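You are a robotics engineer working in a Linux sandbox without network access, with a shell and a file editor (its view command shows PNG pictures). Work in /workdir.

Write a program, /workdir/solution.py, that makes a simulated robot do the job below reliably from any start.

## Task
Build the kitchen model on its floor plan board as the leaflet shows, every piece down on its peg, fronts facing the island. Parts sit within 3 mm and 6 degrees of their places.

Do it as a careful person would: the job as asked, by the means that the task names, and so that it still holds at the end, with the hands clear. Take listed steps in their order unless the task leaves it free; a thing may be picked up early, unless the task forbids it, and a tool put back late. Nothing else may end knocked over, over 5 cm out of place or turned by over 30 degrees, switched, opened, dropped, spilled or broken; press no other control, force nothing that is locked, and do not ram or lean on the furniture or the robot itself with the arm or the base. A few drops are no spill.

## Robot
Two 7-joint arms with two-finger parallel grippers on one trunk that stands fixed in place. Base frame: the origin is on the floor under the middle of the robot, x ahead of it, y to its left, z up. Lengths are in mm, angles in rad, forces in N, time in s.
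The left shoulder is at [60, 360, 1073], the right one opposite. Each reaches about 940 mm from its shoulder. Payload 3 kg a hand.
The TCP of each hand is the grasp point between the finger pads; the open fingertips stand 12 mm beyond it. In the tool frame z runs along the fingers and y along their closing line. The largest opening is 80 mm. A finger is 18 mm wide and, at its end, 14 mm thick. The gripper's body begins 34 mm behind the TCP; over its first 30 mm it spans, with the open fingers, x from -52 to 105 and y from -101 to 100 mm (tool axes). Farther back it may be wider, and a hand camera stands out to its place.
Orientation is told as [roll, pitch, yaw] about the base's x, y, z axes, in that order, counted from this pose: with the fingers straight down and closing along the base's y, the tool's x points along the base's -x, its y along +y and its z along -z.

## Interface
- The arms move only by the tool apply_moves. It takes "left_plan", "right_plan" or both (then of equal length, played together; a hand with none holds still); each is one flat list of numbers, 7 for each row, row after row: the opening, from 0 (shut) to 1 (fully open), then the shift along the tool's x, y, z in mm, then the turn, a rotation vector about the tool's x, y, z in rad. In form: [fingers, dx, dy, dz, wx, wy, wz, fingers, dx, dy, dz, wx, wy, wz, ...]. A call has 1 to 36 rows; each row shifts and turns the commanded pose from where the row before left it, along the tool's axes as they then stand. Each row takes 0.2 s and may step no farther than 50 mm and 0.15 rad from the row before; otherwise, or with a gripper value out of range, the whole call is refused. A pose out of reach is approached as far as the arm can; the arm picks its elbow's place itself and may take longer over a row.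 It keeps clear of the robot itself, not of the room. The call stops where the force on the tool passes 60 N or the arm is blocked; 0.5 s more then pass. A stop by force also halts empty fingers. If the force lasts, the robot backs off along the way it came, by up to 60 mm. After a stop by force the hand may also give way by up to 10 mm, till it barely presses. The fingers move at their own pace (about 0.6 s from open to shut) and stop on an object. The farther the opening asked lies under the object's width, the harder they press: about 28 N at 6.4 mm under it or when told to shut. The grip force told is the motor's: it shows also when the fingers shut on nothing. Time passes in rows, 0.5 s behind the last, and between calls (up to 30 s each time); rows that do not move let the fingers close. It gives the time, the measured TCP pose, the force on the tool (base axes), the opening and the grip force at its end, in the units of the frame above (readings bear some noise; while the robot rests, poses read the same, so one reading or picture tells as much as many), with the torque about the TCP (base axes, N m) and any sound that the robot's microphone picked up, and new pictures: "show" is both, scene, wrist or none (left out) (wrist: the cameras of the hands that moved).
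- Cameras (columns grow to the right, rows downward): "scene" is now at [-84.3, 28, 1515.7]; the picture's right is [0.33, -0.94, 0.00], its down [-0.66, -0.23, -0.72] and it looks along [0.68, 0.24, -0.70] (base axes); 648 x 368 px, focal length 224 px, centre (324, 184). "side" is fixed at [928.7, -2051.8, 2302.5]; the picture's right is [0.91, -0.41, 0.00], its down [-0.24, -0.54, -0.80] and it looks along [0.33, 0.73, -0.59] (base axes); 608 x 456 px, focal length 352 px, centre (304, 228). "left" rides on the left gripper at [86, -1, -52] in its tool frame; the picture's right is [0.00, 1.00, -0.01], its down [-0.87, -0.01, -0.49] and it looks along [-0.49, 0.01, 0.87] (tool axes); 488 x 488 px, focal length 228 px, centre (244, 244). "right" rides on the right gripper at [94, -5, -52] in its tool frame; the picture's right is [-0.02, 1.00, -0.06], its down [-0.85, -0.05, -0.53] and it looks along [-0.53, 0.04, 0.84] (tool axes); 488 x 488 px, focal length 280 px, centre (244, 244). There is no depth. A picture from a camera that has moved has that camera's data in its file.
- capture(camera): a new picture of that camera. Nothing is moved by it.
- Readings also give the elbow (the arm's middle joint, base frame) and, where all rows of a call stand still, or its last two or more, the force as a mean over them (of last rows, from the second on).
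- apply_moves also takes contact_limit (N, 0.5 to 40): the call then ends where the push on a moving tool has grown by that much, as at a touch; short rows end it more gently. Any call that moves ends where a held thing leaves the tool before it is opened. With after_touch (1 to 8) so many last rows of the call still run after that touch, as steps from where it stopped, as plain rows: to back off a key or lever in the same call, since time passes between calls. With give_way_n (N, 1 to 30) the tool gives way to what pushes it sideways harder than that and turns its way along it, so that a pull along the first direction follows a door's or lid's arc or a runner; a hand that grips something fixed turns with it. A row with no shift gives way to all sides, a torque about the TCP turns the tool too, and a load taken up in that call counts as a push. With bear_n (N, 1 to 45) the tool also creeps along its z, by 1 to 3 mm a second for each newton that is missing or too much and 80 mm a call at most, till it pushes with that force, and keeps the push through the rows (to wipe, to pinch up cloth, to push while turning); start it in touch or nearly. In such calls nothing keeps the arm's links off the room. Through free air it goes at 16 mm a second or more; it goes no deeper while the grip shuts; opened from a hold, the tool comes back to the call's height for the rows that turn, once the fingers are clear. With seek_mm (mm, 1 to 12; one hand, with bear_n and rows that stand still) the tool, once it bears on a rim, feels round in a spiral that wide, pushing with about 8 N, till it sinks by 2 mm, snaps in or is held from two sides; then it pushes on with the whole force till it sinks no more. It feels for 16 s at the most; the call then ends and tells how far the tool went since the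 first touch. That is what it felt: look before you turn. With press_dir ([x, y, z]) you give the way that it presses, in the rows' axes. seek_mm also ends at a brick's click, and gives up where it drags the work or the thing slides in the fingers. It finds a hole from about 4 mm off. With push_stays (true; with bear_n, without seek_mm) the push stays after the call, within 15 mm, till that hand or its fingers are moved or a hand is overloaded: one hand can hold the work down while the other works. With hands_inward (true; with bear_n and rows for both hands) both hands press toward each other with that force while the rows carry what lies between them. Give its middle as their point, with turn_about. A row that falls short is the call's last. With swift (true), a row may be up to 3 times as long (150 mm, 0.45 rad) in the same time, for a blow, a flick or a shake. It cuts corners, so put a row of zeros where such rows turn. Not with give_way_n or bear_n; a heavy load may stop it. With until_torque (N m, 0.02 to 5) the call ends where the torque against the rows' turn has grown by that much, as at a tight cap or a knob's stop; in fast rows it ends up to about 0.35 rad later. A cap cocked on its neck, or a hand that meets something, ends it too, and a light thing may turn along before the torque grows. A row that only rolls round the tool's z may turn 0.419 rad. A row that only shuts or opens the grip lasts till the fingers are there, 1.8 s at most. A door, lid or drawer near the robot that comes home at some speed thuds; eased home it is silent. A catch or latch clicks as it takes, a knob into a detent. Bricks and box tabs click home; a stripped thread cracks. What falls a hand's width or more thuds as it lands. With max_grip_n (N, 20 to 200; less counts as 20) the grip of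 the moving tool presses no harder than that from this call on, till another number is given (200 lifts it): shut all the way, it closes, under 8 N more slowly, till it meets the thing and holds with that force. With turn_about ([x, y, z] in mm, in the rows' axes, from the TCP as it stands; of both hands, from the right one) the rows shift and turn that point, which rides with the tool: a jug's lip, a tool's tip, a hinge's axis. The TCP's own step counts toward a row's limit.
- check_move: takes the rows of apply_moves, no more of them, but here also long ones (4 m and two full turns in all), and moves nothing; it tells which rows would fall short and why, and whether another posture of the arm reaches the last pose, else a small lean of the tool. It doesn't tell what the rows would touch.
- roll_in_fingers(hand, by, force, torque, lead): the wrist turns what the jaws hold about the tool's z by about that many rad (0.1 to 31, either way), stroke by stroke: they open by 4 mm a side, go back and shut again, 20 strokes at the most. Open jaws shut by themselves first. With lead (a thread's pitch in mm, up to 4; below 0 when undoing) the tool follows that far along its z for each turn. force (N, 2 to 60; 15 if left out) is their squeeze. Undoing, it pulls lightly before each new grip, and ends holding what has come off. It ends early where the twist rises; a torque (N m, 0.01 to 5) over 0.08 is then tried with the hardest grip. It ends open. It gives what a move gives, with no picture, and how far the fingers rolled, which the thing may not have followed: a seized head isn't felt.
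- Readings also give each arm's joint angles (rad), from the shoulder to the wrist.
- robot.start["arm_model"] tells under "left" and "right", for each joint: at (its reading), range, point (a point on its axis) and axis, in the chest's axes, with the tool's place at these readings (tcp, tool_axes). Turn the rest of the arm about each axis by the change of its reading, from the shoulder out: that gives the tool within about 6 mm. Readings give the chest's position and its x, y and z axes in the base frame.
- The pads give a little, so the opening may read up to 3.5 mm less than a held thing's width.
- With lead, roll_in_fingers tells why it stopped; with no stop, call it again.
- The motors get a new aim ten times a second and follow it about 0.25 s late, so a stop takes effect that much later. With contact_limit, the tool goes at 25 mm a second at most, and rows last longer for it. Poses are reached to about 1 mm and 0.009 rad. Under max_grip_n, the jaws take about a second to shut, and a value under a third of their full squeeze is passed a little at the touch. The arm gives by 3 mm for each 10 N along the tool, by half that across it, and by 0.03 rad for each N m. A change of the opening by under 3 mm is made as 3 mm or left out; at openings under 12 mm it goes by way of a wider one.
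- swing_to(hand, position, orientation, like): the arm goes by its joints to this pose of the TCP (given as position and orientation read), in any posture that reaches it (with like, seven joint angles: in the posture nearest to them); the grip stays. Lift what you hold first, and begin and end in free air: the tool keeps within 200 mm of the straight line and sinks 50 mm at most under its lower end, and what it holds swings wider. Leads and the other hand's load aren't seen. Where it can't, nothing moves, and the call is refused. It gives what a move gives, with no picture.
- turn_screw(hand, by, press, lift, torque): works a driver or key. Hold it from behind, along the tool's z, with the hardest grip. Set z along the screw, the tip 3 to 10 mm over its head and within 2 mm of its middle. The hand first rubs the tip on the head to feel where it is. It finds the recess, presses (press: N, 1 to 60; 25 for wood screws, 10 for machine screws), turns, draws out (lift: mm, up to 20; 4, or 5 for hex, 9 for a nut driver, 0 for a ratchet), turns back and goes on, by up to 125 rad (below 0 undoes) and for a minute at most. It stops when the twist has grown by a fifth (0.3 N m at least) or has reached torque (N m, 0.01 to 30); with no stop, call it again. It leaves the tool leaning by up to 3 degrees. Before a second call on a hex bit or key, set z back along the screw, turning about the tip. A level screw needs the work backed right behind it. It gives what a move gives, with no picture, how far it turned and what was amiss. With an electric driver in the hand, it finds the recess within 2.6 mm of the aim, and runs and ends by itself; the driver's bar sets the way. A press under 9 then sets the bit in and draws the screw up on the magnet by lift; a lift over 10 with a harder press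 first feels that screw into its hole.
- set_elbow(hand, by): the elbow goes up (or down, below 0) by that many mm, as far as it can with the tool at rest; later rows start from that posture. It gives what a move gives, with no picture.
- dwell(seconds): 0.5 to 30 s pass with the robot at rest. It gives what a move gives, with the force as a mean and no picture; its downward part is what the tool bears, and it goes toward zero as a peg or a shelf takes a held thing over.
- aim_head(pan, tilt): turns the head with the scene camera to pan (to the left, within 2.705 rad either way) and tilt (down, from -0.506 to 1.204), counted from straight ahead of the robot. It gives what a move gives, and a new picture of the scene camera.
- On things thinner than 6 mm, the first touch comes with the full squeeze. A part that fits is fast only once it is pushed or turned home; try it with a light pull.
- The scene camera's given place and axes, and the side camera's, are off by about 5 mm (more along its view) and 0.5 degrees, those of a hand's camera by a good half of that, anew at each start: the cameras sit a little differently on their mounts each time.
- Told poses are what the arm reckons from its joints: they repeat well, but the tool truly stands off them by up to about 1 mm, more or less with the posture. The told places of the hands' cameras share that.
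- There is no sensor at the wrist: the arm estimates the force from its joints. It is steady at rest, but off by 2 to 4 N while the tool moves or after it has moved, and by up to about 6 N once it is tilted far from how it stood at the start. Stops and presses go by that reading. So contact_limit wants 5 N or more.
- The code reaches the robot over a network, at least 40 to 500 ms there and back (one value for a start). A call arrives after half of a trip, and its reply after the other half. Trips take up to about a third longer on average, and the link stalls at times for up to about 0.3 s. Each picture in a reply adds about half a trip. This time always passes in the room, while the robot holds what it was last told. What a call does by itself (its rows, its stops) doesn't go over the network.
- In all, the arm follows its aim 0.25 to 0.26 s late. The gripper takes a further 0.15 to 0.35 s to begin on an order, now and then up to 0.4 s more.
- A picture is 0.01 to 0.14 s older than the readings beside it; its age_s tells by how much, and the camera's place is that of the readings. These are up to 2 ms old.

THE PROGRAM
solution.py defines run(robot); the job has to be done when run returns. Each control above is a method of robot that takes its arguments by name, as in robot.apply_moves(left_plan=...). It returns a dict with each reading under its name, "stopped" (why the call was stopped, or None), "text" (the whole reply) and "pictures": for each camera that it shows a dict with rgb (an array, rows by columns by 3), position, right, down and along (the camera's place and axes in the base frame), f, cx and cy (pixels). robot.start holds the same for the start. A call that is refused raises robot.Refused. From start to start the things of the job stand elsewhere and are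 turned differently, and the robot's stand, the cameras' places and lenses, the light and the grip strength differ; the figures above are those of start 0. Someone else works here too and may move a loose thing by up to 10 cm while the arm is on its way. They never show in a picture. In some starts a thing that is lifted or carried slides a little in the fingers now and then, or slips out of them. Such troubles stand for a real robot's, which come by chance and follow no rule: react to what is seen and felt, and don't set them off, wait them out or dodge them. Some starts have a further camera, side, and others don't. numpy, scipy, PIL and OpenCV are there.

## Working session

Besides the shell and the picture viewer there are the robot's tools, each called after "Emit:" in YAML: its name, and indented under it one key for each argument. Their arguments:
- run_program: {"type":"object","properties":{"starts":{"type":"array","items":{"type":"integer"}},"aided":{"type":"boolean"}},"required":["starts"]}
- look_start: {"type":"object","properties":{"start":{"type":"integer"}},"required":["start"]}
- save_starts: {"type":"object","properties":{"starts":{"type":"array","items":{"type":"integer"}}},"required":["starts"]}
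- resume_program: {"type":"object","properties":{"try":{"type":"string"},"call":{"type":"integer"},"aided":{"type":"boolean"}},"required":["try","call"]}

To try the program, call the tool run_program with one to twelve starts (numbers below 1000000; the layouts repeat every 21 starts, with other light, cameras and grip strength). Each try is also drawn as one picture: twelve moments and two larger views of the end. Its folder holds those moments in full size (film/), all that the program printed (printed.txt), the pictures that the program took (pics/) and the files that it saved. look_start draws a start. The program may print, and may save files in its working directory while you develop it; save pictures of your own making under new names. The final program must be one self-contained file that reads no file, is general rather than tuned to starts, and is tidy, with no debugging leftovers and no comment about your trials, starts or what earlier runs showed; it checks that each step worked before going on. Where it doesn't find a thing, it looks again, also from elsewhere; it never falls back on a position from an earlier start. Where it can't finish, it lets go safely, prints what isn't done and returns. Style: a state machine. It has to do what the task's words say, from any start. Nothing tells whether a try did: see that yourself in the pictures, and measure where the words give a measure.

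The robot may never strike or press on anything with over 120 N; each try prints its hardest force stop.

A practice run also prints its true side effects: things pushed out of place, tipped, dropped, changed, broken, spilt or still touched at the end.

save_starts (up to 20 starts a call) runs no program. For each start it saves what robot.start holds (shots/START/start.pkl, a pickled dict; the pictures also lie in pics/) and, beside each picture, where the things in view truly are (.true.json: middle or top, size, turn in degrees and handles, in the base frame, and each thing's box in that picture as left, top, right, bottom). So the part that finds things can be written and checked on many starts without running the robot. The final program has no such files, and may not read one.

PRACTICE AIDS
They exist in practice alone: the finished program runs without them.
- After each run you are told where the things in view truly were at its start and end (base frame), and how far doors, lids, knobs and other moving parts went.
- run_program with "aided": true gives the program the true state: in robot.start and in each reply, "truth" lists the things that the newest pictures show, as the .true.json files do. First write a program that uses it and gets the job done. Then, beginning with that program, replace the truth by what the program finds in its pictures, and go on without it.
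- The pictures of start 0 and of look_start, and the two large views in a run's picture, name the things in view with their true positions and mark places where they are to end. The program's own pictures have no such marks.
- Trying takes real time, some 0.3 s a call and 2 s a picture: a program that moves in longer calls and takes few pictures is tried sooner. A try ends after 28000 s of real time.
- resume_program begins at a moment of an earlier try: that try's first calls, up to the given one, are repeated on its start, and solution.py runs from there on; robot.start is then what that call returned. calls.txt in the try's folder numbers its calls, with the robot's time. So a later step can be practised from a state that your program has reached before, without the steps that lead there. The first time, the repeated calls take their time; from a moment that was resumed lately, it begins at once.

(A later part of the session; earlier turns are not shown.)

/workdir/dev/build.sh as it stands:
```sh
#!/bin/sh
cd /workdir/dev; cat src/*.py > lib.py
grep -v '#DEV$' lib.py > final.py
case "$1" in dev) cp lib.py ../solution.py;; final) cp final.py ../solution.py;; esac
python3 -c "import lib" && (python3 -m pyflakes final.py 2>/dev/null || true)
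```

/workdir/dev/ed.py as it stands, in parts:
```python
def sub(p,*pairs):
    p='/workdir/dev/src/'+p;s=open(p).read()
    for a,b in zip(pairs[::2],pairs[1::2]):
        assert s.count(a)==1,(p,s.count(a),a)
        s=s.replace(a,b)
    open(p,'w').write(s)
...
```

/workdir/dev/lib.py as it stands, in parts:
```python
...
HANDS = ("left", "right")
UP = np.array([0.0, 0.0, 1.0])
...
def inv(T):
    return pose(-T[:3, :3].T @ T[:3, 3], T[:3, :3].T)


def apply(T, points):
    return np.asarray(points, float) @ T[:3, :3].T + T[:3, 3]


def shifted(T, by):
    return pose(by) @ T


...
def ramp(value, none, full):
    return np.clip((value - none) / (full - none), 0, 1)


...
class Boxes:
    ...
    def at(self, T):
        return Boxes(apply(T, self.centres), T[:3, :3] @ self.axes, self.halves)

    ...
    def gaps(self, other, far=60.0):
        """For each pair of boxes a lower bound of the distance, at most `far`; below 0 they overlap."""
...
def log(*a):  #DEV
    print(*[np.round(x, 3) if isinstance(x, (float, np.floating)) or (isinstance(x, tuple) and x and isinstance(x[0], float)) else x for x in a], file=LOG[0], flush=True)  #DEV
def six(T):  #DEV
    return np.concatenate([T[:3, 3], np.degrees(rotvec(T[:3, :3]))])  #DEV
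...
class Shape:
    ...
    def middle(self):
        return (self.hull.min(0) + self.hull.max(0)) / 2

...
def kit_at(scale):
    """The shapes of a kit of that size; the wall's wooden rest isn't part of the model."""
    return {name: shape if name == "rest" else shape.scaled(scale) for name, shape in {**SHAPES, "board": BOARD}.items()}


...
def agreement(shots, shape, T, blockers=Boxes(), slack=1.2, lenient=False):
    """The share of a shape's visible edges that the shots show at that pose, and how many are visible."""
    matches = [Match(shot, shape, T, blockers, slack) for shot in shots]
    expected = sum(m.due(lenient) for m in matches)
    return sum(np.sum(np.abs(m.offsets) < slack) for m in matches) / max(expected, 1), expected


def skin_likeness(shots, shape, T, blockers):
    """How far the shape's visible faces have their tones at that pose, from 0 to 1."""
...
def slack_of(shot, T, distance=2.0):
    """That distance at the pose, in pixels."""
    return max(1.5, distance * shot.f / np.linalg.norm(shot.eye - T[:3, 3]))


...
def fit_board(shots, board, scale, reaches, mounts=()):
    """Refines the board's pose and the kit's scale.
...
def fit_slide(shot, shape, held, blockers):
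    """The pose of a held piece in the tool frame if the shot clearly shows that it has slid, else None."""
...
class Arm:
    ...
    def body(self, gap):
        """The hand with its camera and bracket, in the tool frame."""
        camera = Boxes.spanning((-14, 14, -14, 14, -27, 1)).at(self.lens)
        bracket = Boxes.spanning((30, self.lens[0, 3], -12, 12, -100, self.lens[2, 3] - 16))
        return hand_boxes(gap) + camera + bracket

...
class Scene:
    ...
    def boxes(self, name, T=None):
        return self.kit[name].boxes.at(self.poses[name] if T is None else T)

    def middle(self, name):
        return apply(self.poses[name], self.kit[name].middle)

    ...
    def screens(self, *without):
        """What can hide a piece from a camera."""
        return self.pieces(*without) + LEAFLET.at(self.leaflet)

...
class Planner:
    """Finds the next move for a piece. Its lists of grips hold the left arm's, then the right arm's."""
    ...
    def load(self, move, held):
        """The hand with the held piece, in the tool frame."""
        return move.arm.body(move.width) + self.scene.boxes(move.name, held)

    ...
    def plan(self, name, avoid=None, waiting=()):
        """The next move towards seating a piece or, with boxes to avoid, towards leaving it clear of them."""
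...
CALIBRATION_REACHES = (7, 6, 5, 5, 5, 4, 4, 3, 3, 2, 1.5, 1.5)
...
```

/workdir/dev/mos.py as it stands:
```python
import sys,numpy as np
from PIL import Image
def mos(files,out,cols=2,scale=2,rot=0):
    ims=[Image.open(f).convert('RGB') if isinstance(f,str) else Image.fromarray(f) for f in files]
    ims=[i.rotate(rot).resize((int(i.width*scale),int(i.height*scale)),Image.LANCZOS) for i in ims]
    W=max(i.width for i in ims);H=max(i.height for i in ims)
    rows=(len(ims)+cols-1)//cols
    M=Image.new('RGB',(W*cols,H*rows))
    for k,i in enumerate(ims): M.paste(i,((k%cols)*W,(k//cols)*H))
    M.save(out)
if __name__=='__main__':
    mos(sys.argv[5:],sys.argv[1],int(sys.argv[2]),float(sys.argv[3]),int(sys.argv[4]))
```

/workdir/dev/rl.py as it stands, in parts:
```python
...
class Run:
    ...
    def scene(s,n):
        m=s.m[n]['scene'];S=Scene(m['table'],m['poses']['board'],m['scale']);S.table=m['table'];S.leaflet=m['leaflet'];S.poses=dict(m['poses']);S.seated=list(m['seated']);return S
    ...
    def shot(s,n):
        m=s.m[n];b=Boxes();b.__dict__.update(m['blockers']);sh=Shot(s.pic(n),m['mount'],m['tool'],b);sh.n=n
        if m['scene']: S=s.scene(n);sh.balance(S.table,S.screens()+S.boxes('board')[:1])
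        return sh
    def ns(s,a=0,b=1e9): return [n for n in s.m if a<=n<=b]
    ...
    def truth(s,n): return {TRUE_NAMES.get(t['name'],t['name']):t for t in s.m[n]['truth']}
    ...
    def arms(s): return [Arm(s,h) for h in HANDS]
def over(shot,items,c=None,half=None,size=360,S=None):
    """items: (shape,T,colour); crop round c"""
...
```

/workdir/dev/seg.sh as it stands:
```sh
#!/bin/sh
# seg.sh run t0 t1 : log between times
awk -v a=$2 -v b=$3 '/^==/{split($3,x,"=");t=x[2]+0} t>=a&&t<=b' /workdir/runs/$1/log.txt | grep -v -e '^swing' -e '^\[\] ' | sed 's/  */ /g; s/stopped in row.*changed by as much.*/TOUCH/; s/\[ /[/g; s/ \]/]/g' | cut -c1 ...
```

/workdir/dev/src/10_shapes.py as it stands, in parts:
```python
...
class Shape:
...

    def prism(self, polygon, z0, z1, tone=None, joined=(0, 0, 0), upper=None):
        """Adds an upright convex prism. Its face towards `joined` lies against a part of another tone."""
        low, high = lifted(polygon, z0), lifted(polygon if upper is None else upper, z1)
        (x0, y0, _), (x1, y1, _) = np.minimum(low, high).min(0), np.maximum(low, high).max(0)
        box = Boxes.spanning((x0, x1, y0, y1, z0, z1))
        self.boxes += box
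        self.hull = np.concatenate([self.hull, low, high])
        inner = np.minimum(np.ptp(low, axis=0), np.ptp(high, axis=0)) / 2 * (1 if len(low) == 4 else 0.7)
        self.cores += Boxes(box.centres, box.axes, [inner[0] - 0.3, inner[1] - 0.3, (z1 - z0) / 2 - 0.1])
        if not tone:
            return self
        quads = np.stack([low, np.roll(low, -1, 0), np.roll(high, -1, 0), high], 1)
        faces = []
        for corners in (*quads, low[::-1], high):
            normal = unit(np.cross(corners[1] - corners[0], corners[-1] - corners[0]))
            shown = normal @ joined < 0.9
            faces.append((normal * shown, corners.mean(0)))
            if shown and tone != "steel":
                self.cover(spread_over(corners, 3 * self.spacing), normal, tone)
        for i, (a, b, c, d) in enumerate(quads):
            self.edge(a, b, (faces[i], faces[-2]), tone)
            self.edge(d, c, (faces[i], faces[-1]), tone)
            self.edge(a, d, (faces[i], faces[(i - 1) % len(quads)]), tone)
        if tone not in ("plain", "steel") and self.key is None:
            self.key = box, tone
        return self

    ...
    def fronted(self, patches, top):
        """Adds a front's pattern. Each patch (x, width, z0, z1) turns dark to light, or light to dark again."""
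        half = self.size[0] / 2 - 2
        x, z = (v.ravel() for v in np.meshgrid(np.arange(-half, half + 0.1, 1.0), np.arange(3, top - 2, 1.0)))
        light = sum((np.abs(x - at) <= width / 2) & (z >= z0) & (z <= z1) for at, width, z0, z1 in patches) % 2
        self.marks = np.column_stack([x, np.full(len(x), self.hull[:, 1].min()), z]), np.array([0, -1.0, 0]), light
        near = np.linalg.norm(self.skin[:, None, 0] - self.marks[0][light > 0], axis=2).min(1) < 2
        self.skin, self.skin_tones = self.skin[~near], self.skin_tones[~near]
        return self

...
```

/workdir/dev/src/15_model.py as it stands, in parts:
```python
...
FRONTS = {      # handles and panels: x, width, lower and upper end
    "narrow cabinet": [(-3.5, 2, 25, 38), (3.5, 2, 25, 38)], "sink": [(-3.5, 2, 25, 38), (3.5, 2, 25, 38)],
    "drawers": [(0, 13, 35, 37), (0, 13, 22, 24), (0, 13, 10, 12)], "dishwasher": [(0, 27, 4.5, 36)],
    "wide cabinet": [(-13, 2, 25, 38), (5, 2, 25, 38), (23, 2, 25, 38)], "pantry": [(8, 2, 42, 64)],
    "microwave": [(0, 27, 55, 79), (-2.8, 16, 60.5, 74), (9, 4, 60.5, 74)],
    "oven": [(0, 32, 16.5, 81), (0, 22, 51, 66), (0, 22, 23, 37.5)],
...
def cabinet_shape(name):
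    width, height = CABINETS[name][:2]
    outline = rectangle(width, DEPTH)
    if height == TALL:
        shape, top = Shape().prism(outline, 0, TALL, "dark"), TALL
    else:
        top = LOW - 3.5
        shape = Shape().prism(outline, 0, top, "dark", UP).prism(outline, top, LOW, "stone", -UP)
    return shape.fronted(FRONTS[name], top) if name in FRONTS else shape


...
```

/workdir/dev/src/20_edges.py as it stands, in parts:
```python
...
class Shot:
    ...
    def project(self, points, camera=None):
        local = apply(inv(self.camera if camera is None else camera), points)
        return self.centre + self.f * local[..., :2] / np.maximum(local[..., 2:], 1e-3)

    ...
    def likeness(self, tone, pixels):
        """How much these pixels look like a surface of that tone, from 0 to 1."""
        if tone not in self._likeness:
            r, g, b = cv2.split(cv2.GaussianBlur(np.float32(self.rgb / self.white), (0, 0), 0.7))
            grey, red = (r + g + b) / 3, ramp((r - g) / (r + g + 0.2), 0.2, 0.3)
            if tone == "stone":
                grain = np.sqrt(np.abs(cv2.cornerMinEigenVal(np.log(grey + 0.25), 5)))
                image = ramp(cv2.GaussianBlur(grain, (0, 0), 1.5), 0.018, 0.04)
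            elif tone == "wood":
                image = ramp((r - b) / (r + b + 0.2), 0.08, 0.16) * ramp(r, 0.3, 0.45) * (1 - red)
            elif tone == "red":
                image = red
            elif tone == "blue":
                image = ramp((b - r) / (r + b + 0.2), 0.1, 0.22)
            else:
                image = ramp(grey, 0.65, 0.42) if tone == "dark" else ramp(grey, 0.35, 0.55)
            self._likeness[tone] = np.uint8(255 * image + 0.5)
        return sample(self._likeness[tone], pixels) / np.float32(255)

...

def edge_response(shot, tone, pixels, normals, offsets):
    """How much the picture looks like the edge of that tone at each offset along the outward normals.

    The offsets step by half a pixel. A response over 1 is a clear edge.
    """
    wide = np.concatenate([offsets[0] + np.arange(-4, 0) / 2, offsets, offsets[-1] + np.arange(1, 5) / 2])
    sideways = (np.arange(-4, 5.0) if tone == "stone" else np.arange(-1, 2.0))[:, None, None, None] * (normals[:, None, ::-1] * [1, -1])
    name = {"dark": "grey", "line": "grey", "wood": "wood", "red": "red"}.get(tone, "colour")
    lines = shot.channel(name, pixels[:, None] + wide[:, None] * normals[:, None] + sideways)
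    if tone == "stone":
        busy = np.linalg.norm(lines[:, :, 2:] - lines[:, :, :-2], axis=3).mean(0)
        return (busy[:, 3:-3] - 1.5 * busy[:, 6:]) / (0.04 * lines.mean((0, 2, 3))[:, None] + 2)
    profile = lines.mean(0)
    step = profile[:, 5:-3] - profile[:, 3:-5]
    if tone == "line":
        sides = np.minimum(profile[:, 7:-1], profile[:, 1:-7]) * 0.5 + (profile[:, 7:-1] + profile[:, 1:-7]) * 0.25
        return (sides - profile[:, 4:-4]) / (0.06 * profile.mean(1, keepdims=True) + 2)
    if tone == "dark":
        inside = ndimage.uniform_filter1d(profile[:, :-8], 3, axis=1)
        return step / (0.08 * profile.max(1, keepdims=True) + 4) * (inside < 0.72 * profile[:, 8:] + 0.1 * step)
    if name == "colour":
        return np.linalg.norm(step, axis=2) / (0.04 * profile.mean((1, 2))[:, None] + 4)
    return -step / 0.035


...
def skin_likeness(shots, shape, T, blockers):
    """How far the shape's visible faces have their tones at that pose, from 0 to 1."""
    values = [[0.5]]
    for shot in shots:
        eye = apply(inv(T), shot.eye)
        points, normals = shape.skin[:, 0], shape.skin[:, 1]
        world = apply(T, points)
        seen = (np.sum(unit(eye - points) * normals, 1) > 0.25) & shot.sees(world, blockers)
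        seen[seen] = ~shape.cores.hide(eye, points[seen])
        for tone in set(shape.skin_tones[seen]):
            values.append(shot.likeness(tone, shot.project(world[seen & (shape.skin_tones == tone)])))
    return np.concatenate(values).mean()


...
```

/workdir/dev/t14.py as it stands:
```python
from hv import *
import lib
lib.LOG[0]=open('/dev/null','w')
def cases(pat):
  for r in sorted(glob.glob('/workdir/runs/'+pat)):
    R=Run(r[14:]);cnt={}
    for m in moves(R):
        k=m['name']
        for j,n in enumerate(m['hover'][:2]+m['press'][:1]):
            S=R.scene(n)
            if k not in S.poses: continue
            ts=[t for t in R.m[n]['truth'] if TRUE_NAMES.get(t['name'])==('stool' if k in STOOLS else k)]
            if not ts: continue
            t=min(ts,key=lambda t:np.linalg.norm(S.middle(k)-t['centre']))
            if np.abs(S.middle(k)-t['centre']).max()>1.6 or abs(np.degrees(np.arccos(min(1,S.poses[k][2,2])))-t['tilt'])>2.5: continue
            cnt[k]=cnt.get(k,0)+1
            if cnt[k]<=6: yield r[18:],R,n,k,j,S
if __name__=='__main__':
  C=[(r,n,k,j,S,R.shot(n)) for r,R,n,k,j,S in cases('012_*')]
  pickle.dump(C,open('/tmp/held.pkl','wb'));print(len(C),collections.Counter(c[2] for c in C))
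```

View /tmp/o.png

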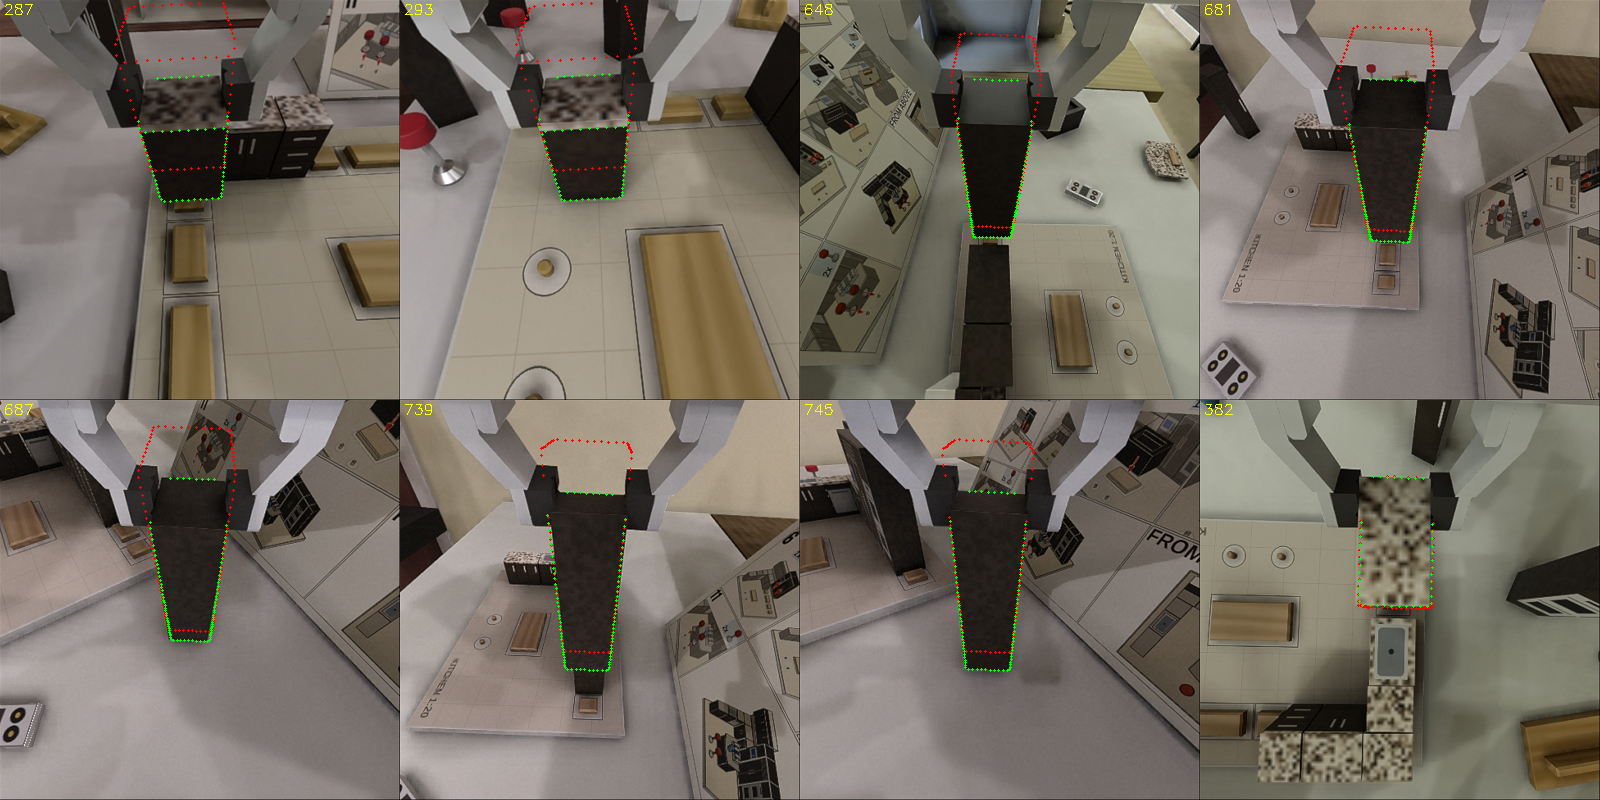

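```bash
cd /workdir/dev; sed -i "s/cases('012_\*')/cases('01[23]_*')/; s/cnt\[k\]<=6/cnt[k]<=4/" t14.py; sed -i 's/R=Run(r\[14:\]);cnt={}/R=Run(r[14:]);cnt={};fn=f"\/workdir\/data\/ref{r[14:]}.pkl"\n    if os.path.exists(fn):\n      ref=pickle.load(open(fn,"rb"))\n      for m in R.m.values(): m["mount"]=ref[m["cam"]]/; s/^import lib/import lib,os/' t14.py; python3 t14.py; cat > a.py <<'E'
from rl import *
import lib
lib.LOG[0]=open('/dev/null','w')
C=pickle.load(open('/tmp/held.pkl','rb'))
for r,n,k,j,S,sh in C:
    shape=kit_at(S.scale)[k];held=inv(sh.tool)@S.poses[k]
    a=fit_slide(sh,shape,held,S.screens(k));b,af,mv,now=fit_slide.last
    if b<0.5 or (mv>1.8 and af-b>0.05): print(r,n,k,j,np.round([b,af,mv,skin_likeness([sh],shape,S.poses[k],S.screens(k))],2),six(now@inv(held))[[0,2,4]].round(1),a is not None)
E
python3 a.py
```

```text
177 Counter({'drawers': 20, 'wall': 17, 'narrow cabinet': 16, 'fridge': 16, 'sink': 14, 'microwave': 12, 'corner': 11, 'dishwasher': 10, 'wide cabinet': 10, 'oven': 10, 'hob': 10, 'pantry': 9, 'slab': 9, 'bowl': 7, 'island': 6})
start16 815 dishwasher 0 [0.72 0.84 2.26 0.86] [-1.4  1.4  1.2] True
start16 818 dishwasher 1 [0.67 0.85 2.14 0.88] [-1.6  1.1  1.2] True
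start16 997 sink 0 [0.35 0.36 1.98 0.54] [-0.6  0.7  2.1] False
start16 1167 oven 1 [0.48 0.75 1.18 0.93] [-0.4  1.1 -0.1] False
start16 1191 pantry 1 [0.51 0.61 6.68 0.97] [-1.2  0.5 -3.7] False
start16 1293 hob 2 [0.  0.  0.  0.5] [-0. -0.  0.] False
start16 1497 bowl 0 [0.55 0.62 4.96 0.87] [-3.3  3.2 -1.4] False
start17 267 sink 1 [0.43 0.43 0.58 0.6 ] [-0.2  0.5  0.1] False
start17 273 sink 2 [0.37 0.37 0.73 0.54] [-0.2  0.6  0.3] False
start17 325 wide cabinet 0 [0.47 0.55 1.28 0.71] [-0.3  0.9  0.7] False
start17 390 fridge 1 [0.5  0.69 3.83 0.9 ] [-1.   1.  -1.7] True
start17 552 hob 1 [0.  0.  0.  0.5] [-0. -0.  0.] False
start17 1490 slab 0 [0.01 0.05 2.46 0.34] [-1.5  2.   0.1] False
start17 1493 slab 1 [0.02 0.04 2.53 0.34] [-1.5  2.   0.2] False
start10 315 drawers 0 [0.42 0.87 2.55 0.76] [-1.1  2.2  0.3] True
start10 340 dishwasher 0 [0.3  0.74 2.09 0.74] [0.8 1.6 0.9] True
start10 343 dishwasher 1 [0.71 0.85 2.03 0.83] [0.7 1.4 1. ] True
start10 361 sink 0 [0.39 0.66 2.48 0.66] [0.6 1.9 0.9] True
start10 364 sink 1 [0.47 0.66 2.6  0.72] [0.6 1.9 1.1] True
start10 382 wide cabinet 0 [0.09 0.19 2.05 0.6 ] [0.3 1.5 0.8] False
start10 389 wide cabinet 1 [ 0.18  0.38 18.34  0.54] [-3. 11. 17.] False
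start10 567 wall 1 [0.81 0.9  1.81 0.97] [ 0.2  0.8 -0.9] False
start10 609 microwave 1 [0.66 0.83 3.78 0.93] [-0.2  1.5  2. ] True
start18 215 corner 0 [0.66 0.83 4.31 0.93] [-3.1  2.2  2.9] True
start18 286 drawers 1 [0.42 0.43 1.23 0.63] [-1.2 -0.   0.8] False
start18 354 sink 0 [0.44 0.53 6.19 0.65] [-1.1  1.4  8.5] False
start18 357 sink 1 [0.49 0.6  4.39 0.63] [-0.1  0.4  7.2] True
start2 369 drawers 1 [0.39 0.75 4.34 0.92] [ 3.8 -1.3 -1.8] True
start2 374 drawers 2 [0.51 0.78 2.78 0.9 ] [ 2.6  0.4 -0.8] True
start2 441 sink 1 [0.65 0.7  1.83 0.81] [1.5 0.7 0.3] False
start2 555 wall 1 [0.75 0.81 2.47 0.89] [1.7 0.3 0.4] False
start2 626 fridge 0 [0.85 0.9  2.45 0.99] [1.8 1.1 0.3] False
start2 629 fridge 1 [0.81 0.9  2.22 0.99] [ 2.1  0.7 -0. ] False
start4 289 narrow cabinet 0 [0.42 0.45 1.13 0.59] [-0.4  0.9  0.5] False
start4 292 narrow cabinet 1 [0.42 0.43 1.01 0.64] [ 0.2 -0.3 -1.3] False
start4 320 drawers 0 [0.66 0.77 1.97 0.85] [-1.6  1.   0.7] True
start4 323 drawers 1 [0.73 0.79 2.04 0.84] [-1.7  0.9  0.8] False
start4 678 slab 0 [0.61 0.7  5.4  0.9 ] [-2.5  1.5  5.6] False
start4 853 bowl 0 [0.49 0.56 1.76 0.95] [1.  0.  2.7] False
start4 856 bowl 1 [0.49 0.55 1.19 0.96] [-0.6  0.9  1.3] False
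start6 239 drawers 0 [0.44 0.44 1.06 0.7 ] [ 0.8  0.6 -0.1] False
start6 242 drawers 1 [0.44 0.46 1.48 0.71] [ 1.4  0.3 -0.4] False
```

```bash
cd /workdir/dev; cat > a.py <<'E'
from rl import *
import lib
lib.LOG[0]=open('/dev/null','w')
C=pickle.load(open('/tmp/held.pkl','rb'));ims=[]
for r,n,k,j,S,sh in C:
    if (r,n) in (('start17',1490),('start16',1293),('start17',552),('start16',997),('start10',389),('start17',390),('start16',1497),('start18',354)):
        shape=kit_at(S.scale)[k];held=inv(sh.tool)@S.poses[k]
        a=fit_slide(sh,shape,held,S.screens(k))
        ims.append(over(sh,[(S.kit[k],sh.tool@held,(255,0,0),S.screens(k)),(S.kit[k],sh.tool@fit_slide.last[3],(0,255,0),S.screens(k))],size=400))
mos(ims,'/tmp/o.png',4,1)
E
python3 a.py
```

```text
(no output)
```

View /tmp/o.png

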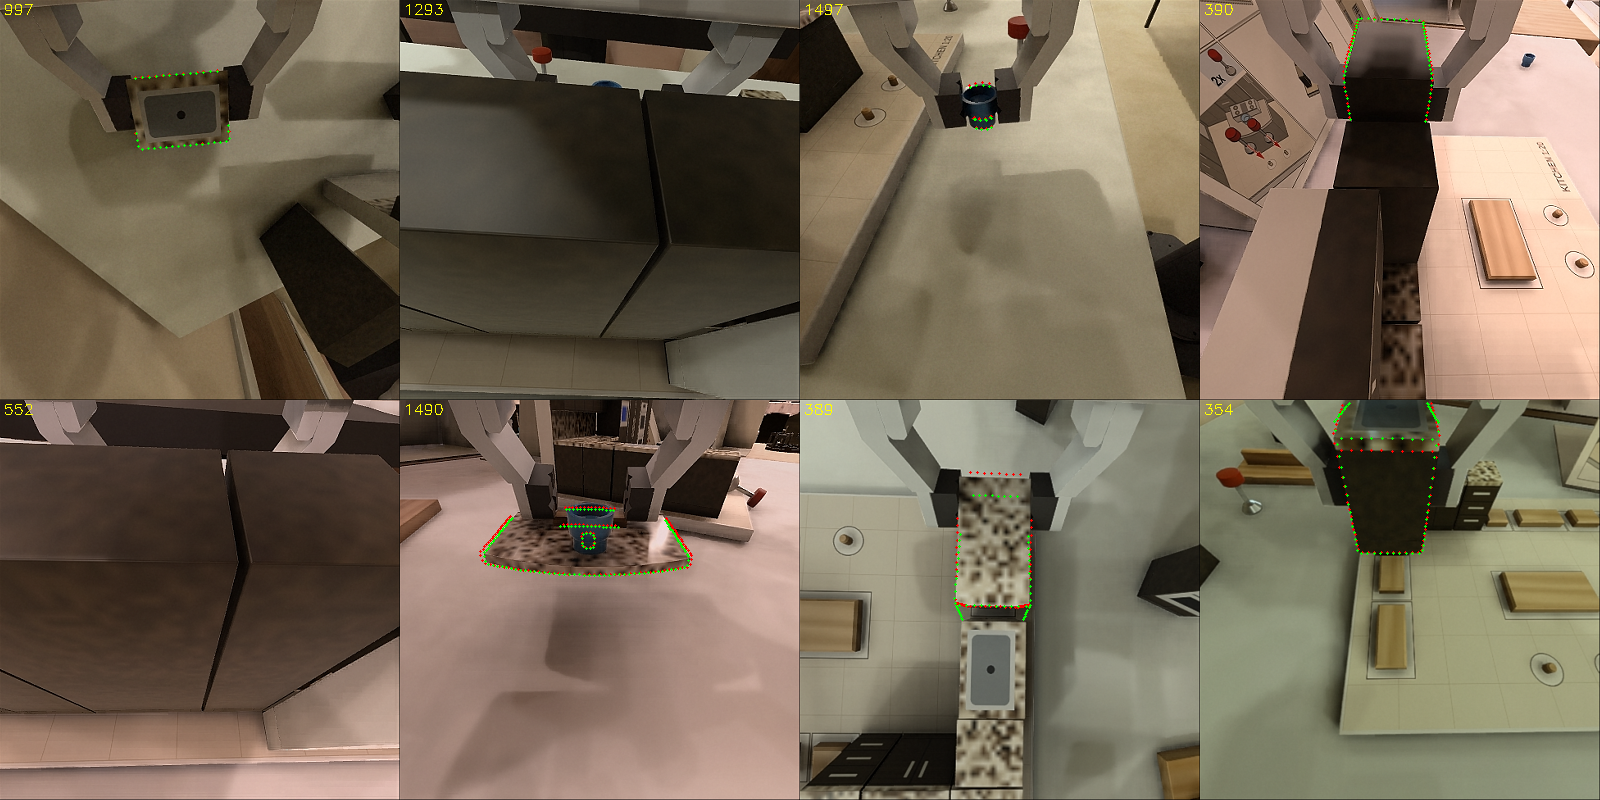

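```bash
cd /workdir/dev; python3 - <<'E'
from ed import *
sub('20_edges.py','''            if tone == "stone":
                grain = np.sqrt(np.abs(cv2.cornerMinEigenVal(np.log(grey + 0.25), 5)))
                image = ramp(cv2.GaussianBlur(grain, (0, 0), 1.5), 0.018, 0.04)
''','''            if tone == "stone":
                image = speckle(grey)
            elif tone == "near stone":
                image = np.maximum(speckle(grey), cv2.resize(speckle(cv2.pyrDown(grey)), grey.shape[::-1]))
''','''def edge_response(''','''def speckle(grey):
    """How speckled a picture is at each pixel, from 0 to 1."""
    grain = np.sqrt(np.abs(cv2.cornerMinEigenVal(np.log(grey + 0.25), 5)))
    return ramp(cv2.GaussianBlur(grain, (0, 0), 1.5), 0.018, 0.04)


def edge_response(''','''            values.append(shot.likeness(tone, shot.project(world[seen & (shape.skin_tones == tone)])))
''','''            near = tone == "stone" and np.linalg.norm(eye - shape.middle) < 0.65 * shot.f
            values.append(shot.likeness("near stone" if near else tone, shot.project(world[seen & (shape.skin_tones == tone)])))
''')
sub('15_model.py','''    return shape.fronted(FRONTS[name], top) if name in FRONTS else shape
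''','''    if name == "sink":
        shape.uncover(shape.skin[:, 1, 2] > 0.9)
    return shape.fronted(FRONTS[name], top) if name in FRONTS else shape
''')
sub('10_shapes.py','''    def prism(self''','''    def uncover(self, which):
        self.skin, self.skin_tones = self.skin[~which], self.skin_tones[~which]

    def prism(self''','''        near = np.linalg.norm(self.skin[:, None, 0] - self.marks[0][light > 0], axis=2).min(1) < 2
        self.skin, self.skin_tones = self.skin[~near], self.skin_tones[~near]
''','''        self.uncover(np.linalg.norm(self.skin[:, None, 0] - self.marks[0][light > 0], axis=2).min(1) < 2)
''')
E
sh build.sh;  cat > a.py <<'E'
from rl import *
C=pickle.load(open('/tmp/held.pkl','rb'))
for r,n,k,j,S,sh in C:
    v=skin_likeness([sh],kit_at(S.scale)[k],S.poses[k],S.screens(k))
    if v<.8: print(r,n,k,round(v,2),end='; ')
E
python3 a.py; sh seg.sh 013_start4 1178 1252 200 | grep -v -e pic -e ERR
```

```text
start16 997 sink 0.5; start16 1293 hob 0.5; start17 552 hob 0.5; start17 1490 slab 0.43; start17 1493 slab 0.43; == GRASP t=1191.5
sight slab [0.06 0.25 0. -0. -0. 0.04] tool [0.15 -1.19 -0.06 0.29 0. 0.]
closed 32.2 32.509 [1.5 -2.2 -0.1]
== CARRY t=1202.8
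 TRUE moved slab [558.0, -94.0, 745.0] -> [437.0, 91.0, 815.0] 150.0 -> -83.0 tilt 0
held 0.606 [-0.31 0.2 0.4 -0.01 0.12 0.] 0.606 [-0.31 0. 0.4 0. 0.12 0.] 0.561
base island [-0. 0. 0. 0. 0. 0.] [0. 1.]
 TRUE moved slab [437.0, 91.0, 815.0] -> [436.0, 91.0, 802.0] -83.0 -> -83.0 tilt 0
held 0.565 [-0.04 0.06 -0.07 0.01 0.01 -0.01] 0.565 [-0.04 0. -0.07 0. 0.01 0.] 0.078
base island [-0. 0. 0. 0. 0. 0.] [0. 0.]
 presence fridge 0.265 30 0.508
doubt fridge 0.265
 presence microwave 0.522 63 0.884
== SEAT t=1212.5
press [-0.4 -0.1 -4.49 -0.11 0. -0.03] [1. -0.4 -1.1] TOUCH
press [-0.11 0.14 0.71 -0.17 0. -0.03] [0.6 -0.9 -0.5] TOUCH
tried slab [-0.26 -0.33 0.] -0.712
== RELEASE t=1218.4
 TRUE moved slab [436.0, 91.0, 802.0] -> [435.0, 91.0, 790.0] -83.0 -> -83.0 tilt 0
released slab [0.29 1.21 0. -0. -0. -0.04]
== CHOOSE t=1224.0
== SEARCH t=1224.0
look 500 7 0.749
 review board 0.585 383 [-0.96 -0.97 0. 0. 0. 0.91]
 refit narrow cabinet 4 0.744 0.845 [-3.83 0.54 0.46 1.41 6.03 4.51]
 review narrow cabinet 0.744 [1.69 1.18 0. -0. -0. -1.7] [0.83 0.77 0. -0. 0. -2.07]
 refit drawers 3 0.906 0.928 [-0.88 0.84 -0.03 1.26 1. 0.89]
 review drawers 0.906 [2.61 0.47 0. -0. -0. -1.8] [2.92 0.25 0. 0. 0. -1.13]
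 refit wall 6 0.854 0.891 [0.01 0.08 -0.62 0.05 -0.03 0.01]
 review wall 0.854 [3.11 1.42 0. 0. -0. -1.08] [2.95 1.37 0. 0. 0. -1.23]
 refit microwave 6 0.954 0.986 [0.25 0.25 -0.72 0.18 -0.25 0.05]
 review microwave 0.954 [2.42 0.22 0. 0. -0. -0.7] [1.53 0.62 0. 0. 0. -1.77]
 refit fridge 6 0.824 0.881 [5.65 0.04 -0.86 -0.02 -0.17 0.35]
 review fridge 0.824 [-0.6 -0.79 0. 0. -0. -0.79] [-0.89 -0.3 0. 0. 0. -0.67]
 refit oven 6 0.961 1.019 [0.01 -0.37 -0.83 -0.21 -0.11 0.07]
 review oven 0.961 [1.98 -1.15 0. -0. 0. -0.13] [1.19 -0.87 0. -0. -0. -0.61]
 refit pantry 6 0.903 0.909 [-0.11 -0.25 -0.66 -0.13 0.18 -0.22]
 review pantry 0.903 [2.24 -1.57 0. -0. 0. -1.2] [1.74 -1.23 0. -0. 0. -1.65]
 refit island 3 0.881 0.885 [0.02 -0.13 -0.42 -0.93 -0.62 0.05]
 review island 0.881 [1.19 0.15 0. -0. -0. -1.08] [0.68 -0.13 0. 0. -0. -1.17]
 refit slab 6 0.755 0.787 [-0.13 -0.15 -0.45 -0.55 1.1 -0.18]
 review slab 0.755 [0.42 -1.02 0. -0. -0. -0.53] [-0.42 0.03 0. 0. -0. 0.51]
found [] unsure [] missing []
```

```bash
cd /workdir/dev; cat >> rl.py <<'E'
def recal(R):
    """replace the mounts by the present calibration"""
    import lib
    shots=[R.shot(n) for n in R.ns()[4:16]];S=R.scene(R.ns()[5]);M={h:np.zeros(6) for h in HANDS}
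    for s in shots: s.mount=M[R.m[s.n]['cam']]
    B,sc=fit_board(shots,S.board,S.scale,(8,6,4));B,sc=fit_board(shots,B,sc,CALIBRATION_REACHES,list(M.values()))
    for m in R.m.values(): m['mount']=M[m['cam']]
    return B,sc
E
cat > dv.py <<'E'
"""view doubts of runs"""
from rl import *
import re
ims=[]
for r in sys.argv[1:]:
    R=Run(r);n=0
    for l in open(R.d+'/log.txt'):
        if l.startswith('  pic'): n=int(l.split()[1])
        if l.startswith('doubt'):
            k=' '.join(l.split()[1:-1]);S=R.scene(n);sh=R.shot(n);T=S.poses[k];sc=S.screens(k)
            print(r,n,l.strip(),np.round([*agreement([sh],S.kit[k],T,sc,slack_of(sh,T),True),skin_likeness([sh],S.kit[k],T,sc),np.linalg.norm(sh.eye-S.middle(k))],2),k in R.truth(n) and (S.middle(k)-R.truth(n)[k]['centre']).round(1))
            ims.append(over(sh,[(S.kit[k],T,(0,255,0),sc)],size=380))
mos(ims[:12],'/tmp/o.png',4,1)
E
python3 dv.py 013_start4 013_start18 013_start2
```

```text
013_start4 494 doubt wall 0.375 [  0.36 100.     0.97 151.89] [ 0.2 -0.8  0.4]
013_start4 585 doubt hob 0.337 [  0.94  78.     0.25 326.8 ] [-0.2  0.5  0.3]
013_start4 681 doubt fridge 0.265 [ 0.19 32.    0.91 76.47] [0.4 0.8 0.4]
013_start4 740 doubt dishwasher 0.302 [  0.26  39.     0.93 228.06] [-3.1  1.7  0.6]
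013_start4 813 doubt pantry 0.0 [  0.4   47.     0.05 288.75] [-0.5 -1.4  0.4]
013_start4 926 doubt sink 0.059 [ 0.85 54.    0.5  55.86] [ 1.  -0.3  0.6]
013_start18 286 doubt corner 0.332 [ 1.   42.    0.89 79.25] [-0.3  0.3 -0.1]
013_start18 406 doubt wall 0.102 [  0.06  95.     0.83 105.89] [ 0.4 18.4 21.5]
013_start18 406 doubt pantry 0.246 [  0.3   53.     0.39 235.29] [-0.5  0.2  0.5]
013_start2 518 doubt drawers 0.256 [  0.2   35.     0.84 308.57] [ 2.3 -1.3  0.1]
013_start2 547 doubt narrow cabinet 0.163 [  0.11  45.     0.9  266.35] [0.4 0.3 0.1]
013_start2 640 doubt wide cabinet 0.363 [  0.34  86.     0.98 266.29] [0.1 0.4 0.1]
013_start2 687 doubt sink 0.155 [  0.11  54.     0.98 298.27] [-0.4 -0.5  0.1]
013_start2 718 doubt fridge 0.342 [  0.32  37.     0.97 209.08] [ 2.  -0.3  0.7]
013_start2 721 doubt fridge 0.379 [  0.13  23.     0.97 106.62] [2.1 1.1 0.7]
013_start2 994 doubt fridge 0.188 [ 0.   12.    0.96 85.61] [ 1.4 -2.9  0.7]
```

View /tmp/o.png

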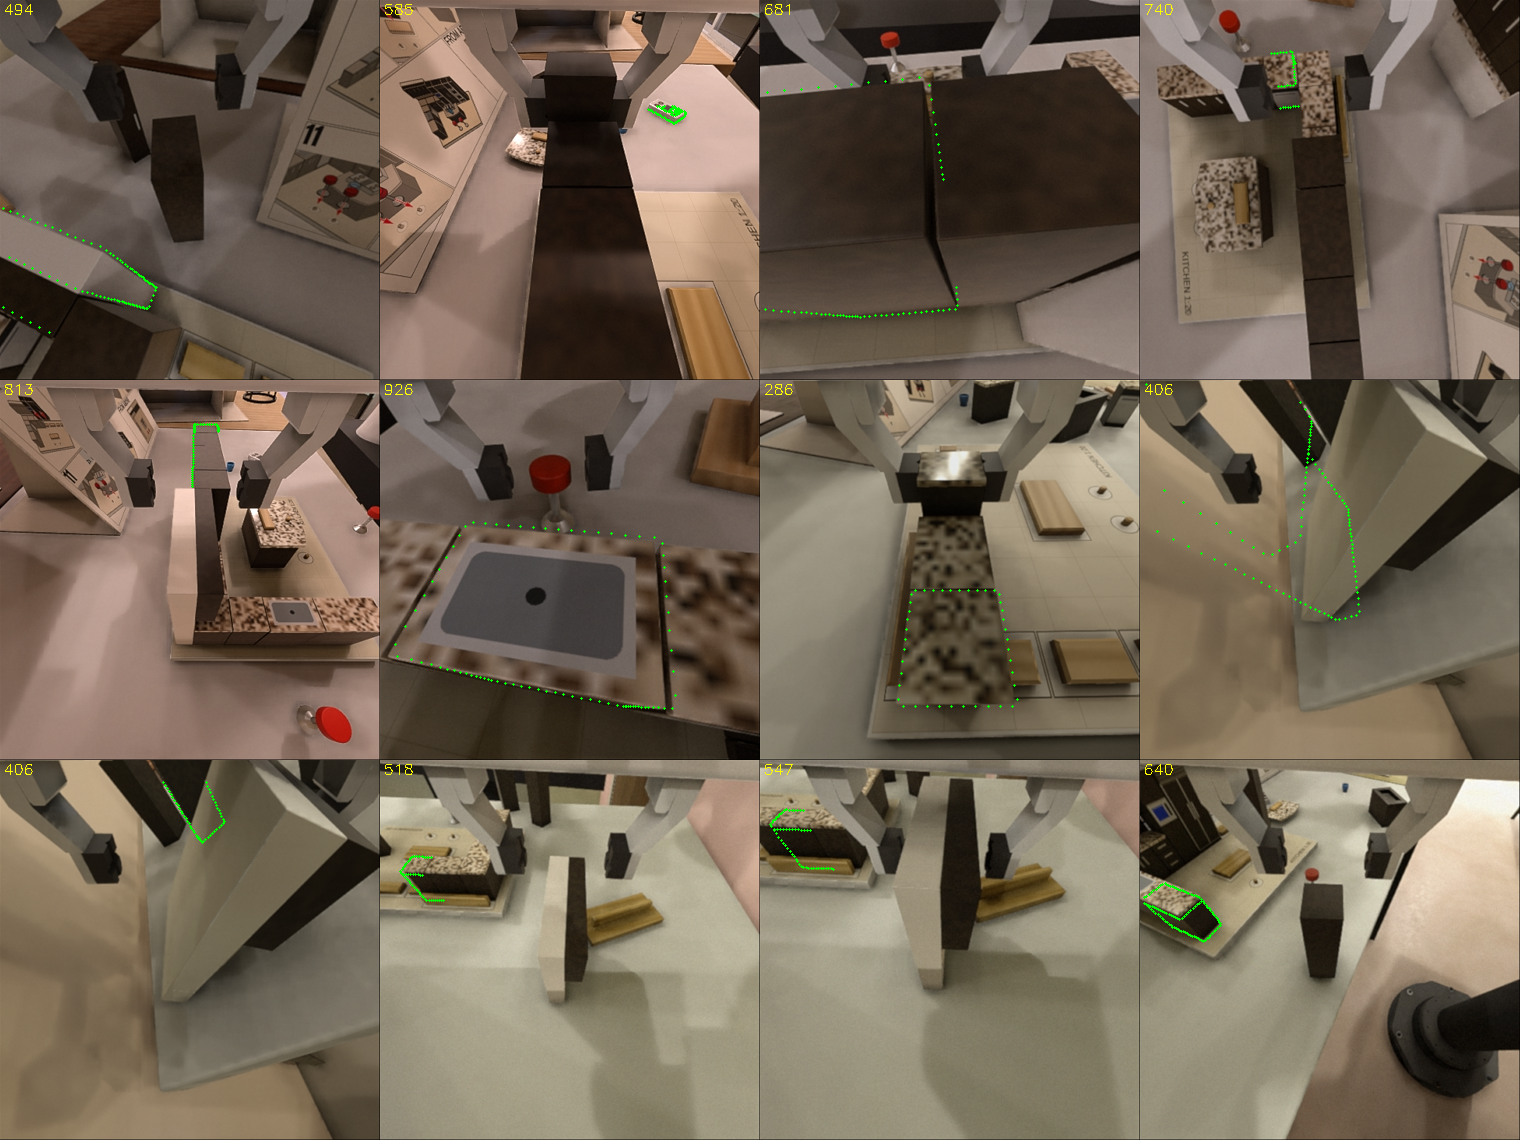

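```bash
cd /workdir/dev; sh seg.sh 013_start18 795 832 220 | grep -v -e ERR; cat > a.py <<'E'
from rl import *
R=Run('013_start18')
for n in R.ns(170,410):
    t=R.truth(n).get('wall')
    if t: print(n,R.m[n]['cam'],t['centre'],t['tilt'],end='; ')
S=R.scene(402);print();print({k:apply(inv(S.table),S.middle(k))[:2].round() for k in S.poses})
for n in R.ns(170,410): print(n,R.m[n]['cam'][0],apply(inv(S.table),R.m[n]['tool'][:3,3]).round(),end='; ')
E
python3 a.py; cat lay.py
```

```text
== RELEASE t=796.7
 TRUE moved wide cabinet [521.0, 196.0, 795.0] -> [526.0, 199.0, 783.0] 24.0 -> 24.0 tilt 0
 pic 396 right
released wide cabinet [0.44 0.22 0. 0. -0. -0.22]
== CHOOSE t=803.9
route wall 5.256 0.002
move wall left tool [415.63 475.66 814.87] [0.06 0.56 -0.83] 29.317 74.003 grip [0. -6.84 79.45] to [666.37 225.57 760.47] True 0.6
== REACH t=803.9
 pic 402 left
sight wall [0.22 0.36 0. 0. 0. 0.4] tool [-0.2 61.94 -91.14 0. -0.48 0.39]
== GRASP t=818.2
 TRUE moved wall [421.0, 519.0, 801.0] -> [420.0, 501.0, 780.0] -6.0 -> -5.0 tilt 54
 pic 406 left
 presence wall 0.102 94 0.57
doubt wall 0.102
 presence pantry 0.246 53 0.491
doubt pantry 0.246
sight wall [2.47 -0.2 0. 0. 0. 1.01] tool [2.13 -0.64 0.66 0. -0.79 0.84]
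TROUBLE GRASP the wall isn't between the fingers
== RECOVER t=827.6
172 left [421.0, 519.0, 801.0] 0; 175 left [421.0, 519.0, 801.0] 0; 178 left [421.0, 519.0, 801.0] 0; 181 left [421.0, 519.0, 801.0] 0; 184 left [421.0, 519.0, 801.0] 0; 188 left [421.0, 519.0, 801.0] 0; 193 left [421.0, 519.0, 801.0] 0; 196 left [421.0, 519.0, 801.0] 0; 201 left [421.0, 519.0, 801.0] 0; 205 left [421.0, 519.0, 801.0] 0; 209 left [421.0, 519.0, 801.0] 0; 215 left [421.0, 519.0, 801.0] 0; 218 left [421.0, 519.0, 801.0] 0; 223 left [421.0, 519.0, 801.0] 0; 227 left [421.0, 519.0, 801.0] 0; 231 left [421.0, 519.0, 801.0] 0; 236 left [421.0, 519.0, 801.0] 0; 239 left [421.0, 519.0, 801.0] 0; 244 left [421.0, 519.0, 801.0] 0; 248 left [421.0, 519.0, 801.0] 0; 252 left [421.0, 519.0, 801.0] 0; 258 left [421.0, 519.0, 801.0] 0; 261 left [421.0, 519.0, 801.0] 0; 266 left [421.0, 519.0, 801.0] 0; 270 left [421.0, 519.0, 801.0] 0; 274 left [421.0, 519.0, 801.0] 0; 280 left [421.0, 519.0, 801.0] 0; 286 left [421.0, 519.0, 801.0] 0; 292 left [421.0, 519.0, 801.0] 0; 296 left [421.0, 519.0, 801.0] 0; 299 left [421.0, 519.0, 801.0] 0; 302 left [421.0, 519.0, 801.0] 0; 305 left [421.0, 519.0, 801.0] 0; 308 left [421.0, 519.0, 801.0] 0; 311 left [421.0, 519.0, 801.0] 0; 314 left [421.0, 519.0, 801.0] 0; 317 left [421.0, 519.0, 801.0] 0; 321 left [421.0, 519.0, 801.0] 0; 327 left [421.0, 519.0, 801.0] 0; 330 left [421.0, 519.0, 801.0] 0; 335 left [421.0, 519.0, 801.0] 0; 345 right [421.0, 519.0, 801.0] 0; 349 right [421.0, 519.0, 801.0] 0; 354 right [421.0, 519.0, 801.0] 0; 357 right [421.0, 519.0, 801.0] 0; 360 right [421.0, 519.0, 801.0] 0; 363 right [421.0, 519.0, 801.0] 0; 369 right [421.0, 519.0, 801.0] 0; 375 right [421.0, 519.0, 801.0] 0; 379 right [421.0, 519.0, 801.0] 0; 383 right [421.0, 519.0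, 801.0] 0; 388 right [421.0, 519.0, 801.0] 0; 391 right [421.0, 519.0, 801.0] 0; 396 right [421.0, 519.0, 801.0] 0; 402 left [421.0, 519.0, 801.0] 0; 406 left [420.0, 501.0, 780.0] 54; 
{'board': array([-66.,  -6.]), 'wall': array([-211.,  410.]), 'island': array([ -99., -216.]), 'slab': array([-203., -404.]), 'hob': array([  23., -388.]), 'bowl': array([  63., -293.]), 'left stool': array([ -95., -431.]), 'right stool': array([-51., 264.]), 'rest': array([ 19., 271.]), 'corner': array([-34., 112.]), 'narrow cabinet': array([-23.,  78.]), 'drawers': array([-13.,  48.]), 'dishwasher': array([-63., 105.]), 'sink': array([-97.,  93.]), 'wide cabinet': array([-144.,   79.]), 'microwave': array([ 99., 312.]), 'fridge': array([-138.,  268.]), 'oven': array([-12., 407.]), 'pantry': array([-74., 368.])}
172 l [-82. 290. 161.]; 175 l [ 11. 330. 172.]; 178 l [-127.  325.  214.]; 181 l [-15. 344. 172.]; 184 l [133. 192. 141.]; 188 l [134. 193.  90.]; 193 l [ 98. 312. 115.]; 196 l [ 98. 312. 102.]; 201 l [ 98. 311. 138.]; 205 l [219. 191. 142.]; 209 l [218. 191.  40.]; 215 l [-34. 112.  75.]; 218 l [-35. 116.  65.]; 223 l [-36. 117.  91.]; 227 l [-73. 217. 142.]; 231 l [-73. 218.  40.]; 236 l [-20.  72. 108.]; 239 l [-20.  72.  63.]; 244 l [-24.  78.  90.]; 248 l [-204.  217.  140.]; 252 l [-205.  217.   25.]; 258 l [-203.  159.   50.]; 261 l [-204.  162.   39.]; 266 l [-204.  162.   77.]; 270 l [-202.  160.  140.]; 274 l [-203.  160.   40.]; 280 l [-12.  42. 109.]; 286 l [-12.  43.  65.]; 292 l [-14.  48.  89.]; 296 l [-29.  85. 255.]; 299 l [-88. 175. 249.]; 302 l [-176.   31.  235.]; 305 l [-89.  79. 248.]; 308 l [ 42. 145. 220.]; 311 l [ 43. 127. 247.]; 314 l [ 36. -21. 215.]; 317 l [-177. -278.  140.]; 321 l [-176. -278.   25.]; 327 l [-68. 103.  94.]; 330 l [-69. 103.  49.];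 335 l [-64. 104.  88.]; 345 r [-252.  -54.  140.]; 349 r [-251.  -54.   25.]; 354 r [-104.   90.   93.]; 357 r [-105.   91.   48.]; 360 r [-104.   91.   93.]; 363 r [-105.   90.   49.]; 369 r [-99.  93.  48.]; 375 r [-100.   91.   90.]; 379 r [   7. -247.  140.]; 383 r [   8. -247.   26.]; 388 r [-149.   77.   93.]; 391 r [-150.   76.   49.]; 396 r [-145.   79.   89.]; 402 l [-215.  390.  167.]; 406 l [-214.  390.   56.]; from ds import *
def top(P,table,B,sc,k=0.5,extra=()):
    im=np.full((int(760*k),int(1200*k),3),255,np.uint8)
    px=lambda p:np.int32(np.round(np.stack([(800-p[...,1])*k,(1100-p[...,0])*k],-1)))
    def bx(b,c,th=1):
        for cs in b.corners(): 
            h=cv2.convexHull(px(cs))
            cv2.polylines(im,[h],True,c,1) if th>0 else cv2.fillConvexPoly(im,h,c)
    bx(TABLE.boxes.at(table),(0,0,0));bx(BOARD.boxes.scaled(sc).at(B),(200,150,50))
    for n,T in P.items():
        if n not in SHAPES: continue
        b=SHAPES[n].boxes.scaled(sc).at(T);h=b.top()-B[2,3]
        bx(b,(255,0,0) if h>80 else (60,60,60) if h>30 else (0,160,255),-1)
        cv2.putText(im,n[:3],tuple(map(int,px(T[:3,3])+[8,-8])),0,.35,(0,0,200))
    for b,c in extra: bx(b,c)
    return im
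if __name__=='__main__':
    from mos import mos
    ims=[]
    for s in [int(x) for x in sys.argv[1:]]:
        d=calibrated(s);P=true_poses(d['truth'].values(),d['scale'])
        im=top(P,TT[s],d['board'],d['scale']);cv2.putText(im,str(s),(5,20),0,.7,(0,0,0));ims.append(im)
    mos(ims,'/tmp/lay.png',3,1)
```

```bash
cd /workdir/dev; sed -n 400,408p ../runs/013_start18/calls.txt; cat > a.py <<'E'
from rl import *
import lib
R=Run('013_start18');S=R.scene(402);arms=R.arms();P=Planner(S,arms)
m=P.plan('wall');a=m.arm;body=a.body(m.opening)
print(six(inv(S.poses['wall'])@m.entry),six(inv(S.poses['wall'])@R.m[406]['tool']))
for h in range(110,-1,-10):
    T=shifted(m.entry,h*UP);print(h,body.at(T).gaps(S.boxes('wall')).min(1).round(1))
E
python3 a.py
```

```text
400 813.2 s check_move
401 818.2 s apply_moves
402 819.2 s capture
403 820.3 s check_move
404 822.2 s apply_moves
405 827.6 s apply_moves
406 828.5 s capture
407 830.4 s apply_moves
408 832.5 s apply_moves
route wall 5.256 0.002
move wall left tool [415.63 475.66 814.87] [ 0.06  0.56 -0.83] 29.317 74.003 grip [ 0.   -6.84 79.45] to [666.37 225.57 760.47] True 0.6
[   0.    -26.5    56.46   -0.   -171.96  -53.19] [  1.22 -26.52  55.56  -0.48 171.88  53.17]
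110 [41.6 60.  60.  60.  60.  60.  60.  60.  60.  60.  60. ]
100 [34.8 60.  56.1 60.  60.  60.  60.  60.  60.  60.  60. ]
90 [29.3 52.  50.6 60.  60.  60.  60.  60.  60.  60.  60. ]
80 [28.8 42.  46.3 60.  60.  60.  60.  60.  60.  60.  60. ]
70 [28.8 32.  45.8 52.4 54.1 60.  60.  60.  60.  60.  60. ]
60 [28.8 22.1 45.8 42.4 45.8 60.  56.8 60.  60.  60.  60. ]
50 [28.8 12.2 45.8 32.4 37.6 60.  48.6 60.  60.  60.  60. ]
40 [28.8  3.6 45.8 22.4 29.3 60.  40.3 60.  60.  60.  60. ]
30 [30.4 -2.1 45.8 12.4 21.1 52.1 32.1 60.  60.  58.1 56.5]
20 [35.5 -7.7 46.1  2.4 12.8 43.8 23.8 60.  60.  51.2 48.2]
10 [41.1 -8.3 49.2 -6.4  4.6 35.6 17.2 60.  60.  45.7 39.9]
0 [ 42.4  -8.3  53.8 -12.   -3.7  27.3  17.2  60.   60.   43.   34.3]
```

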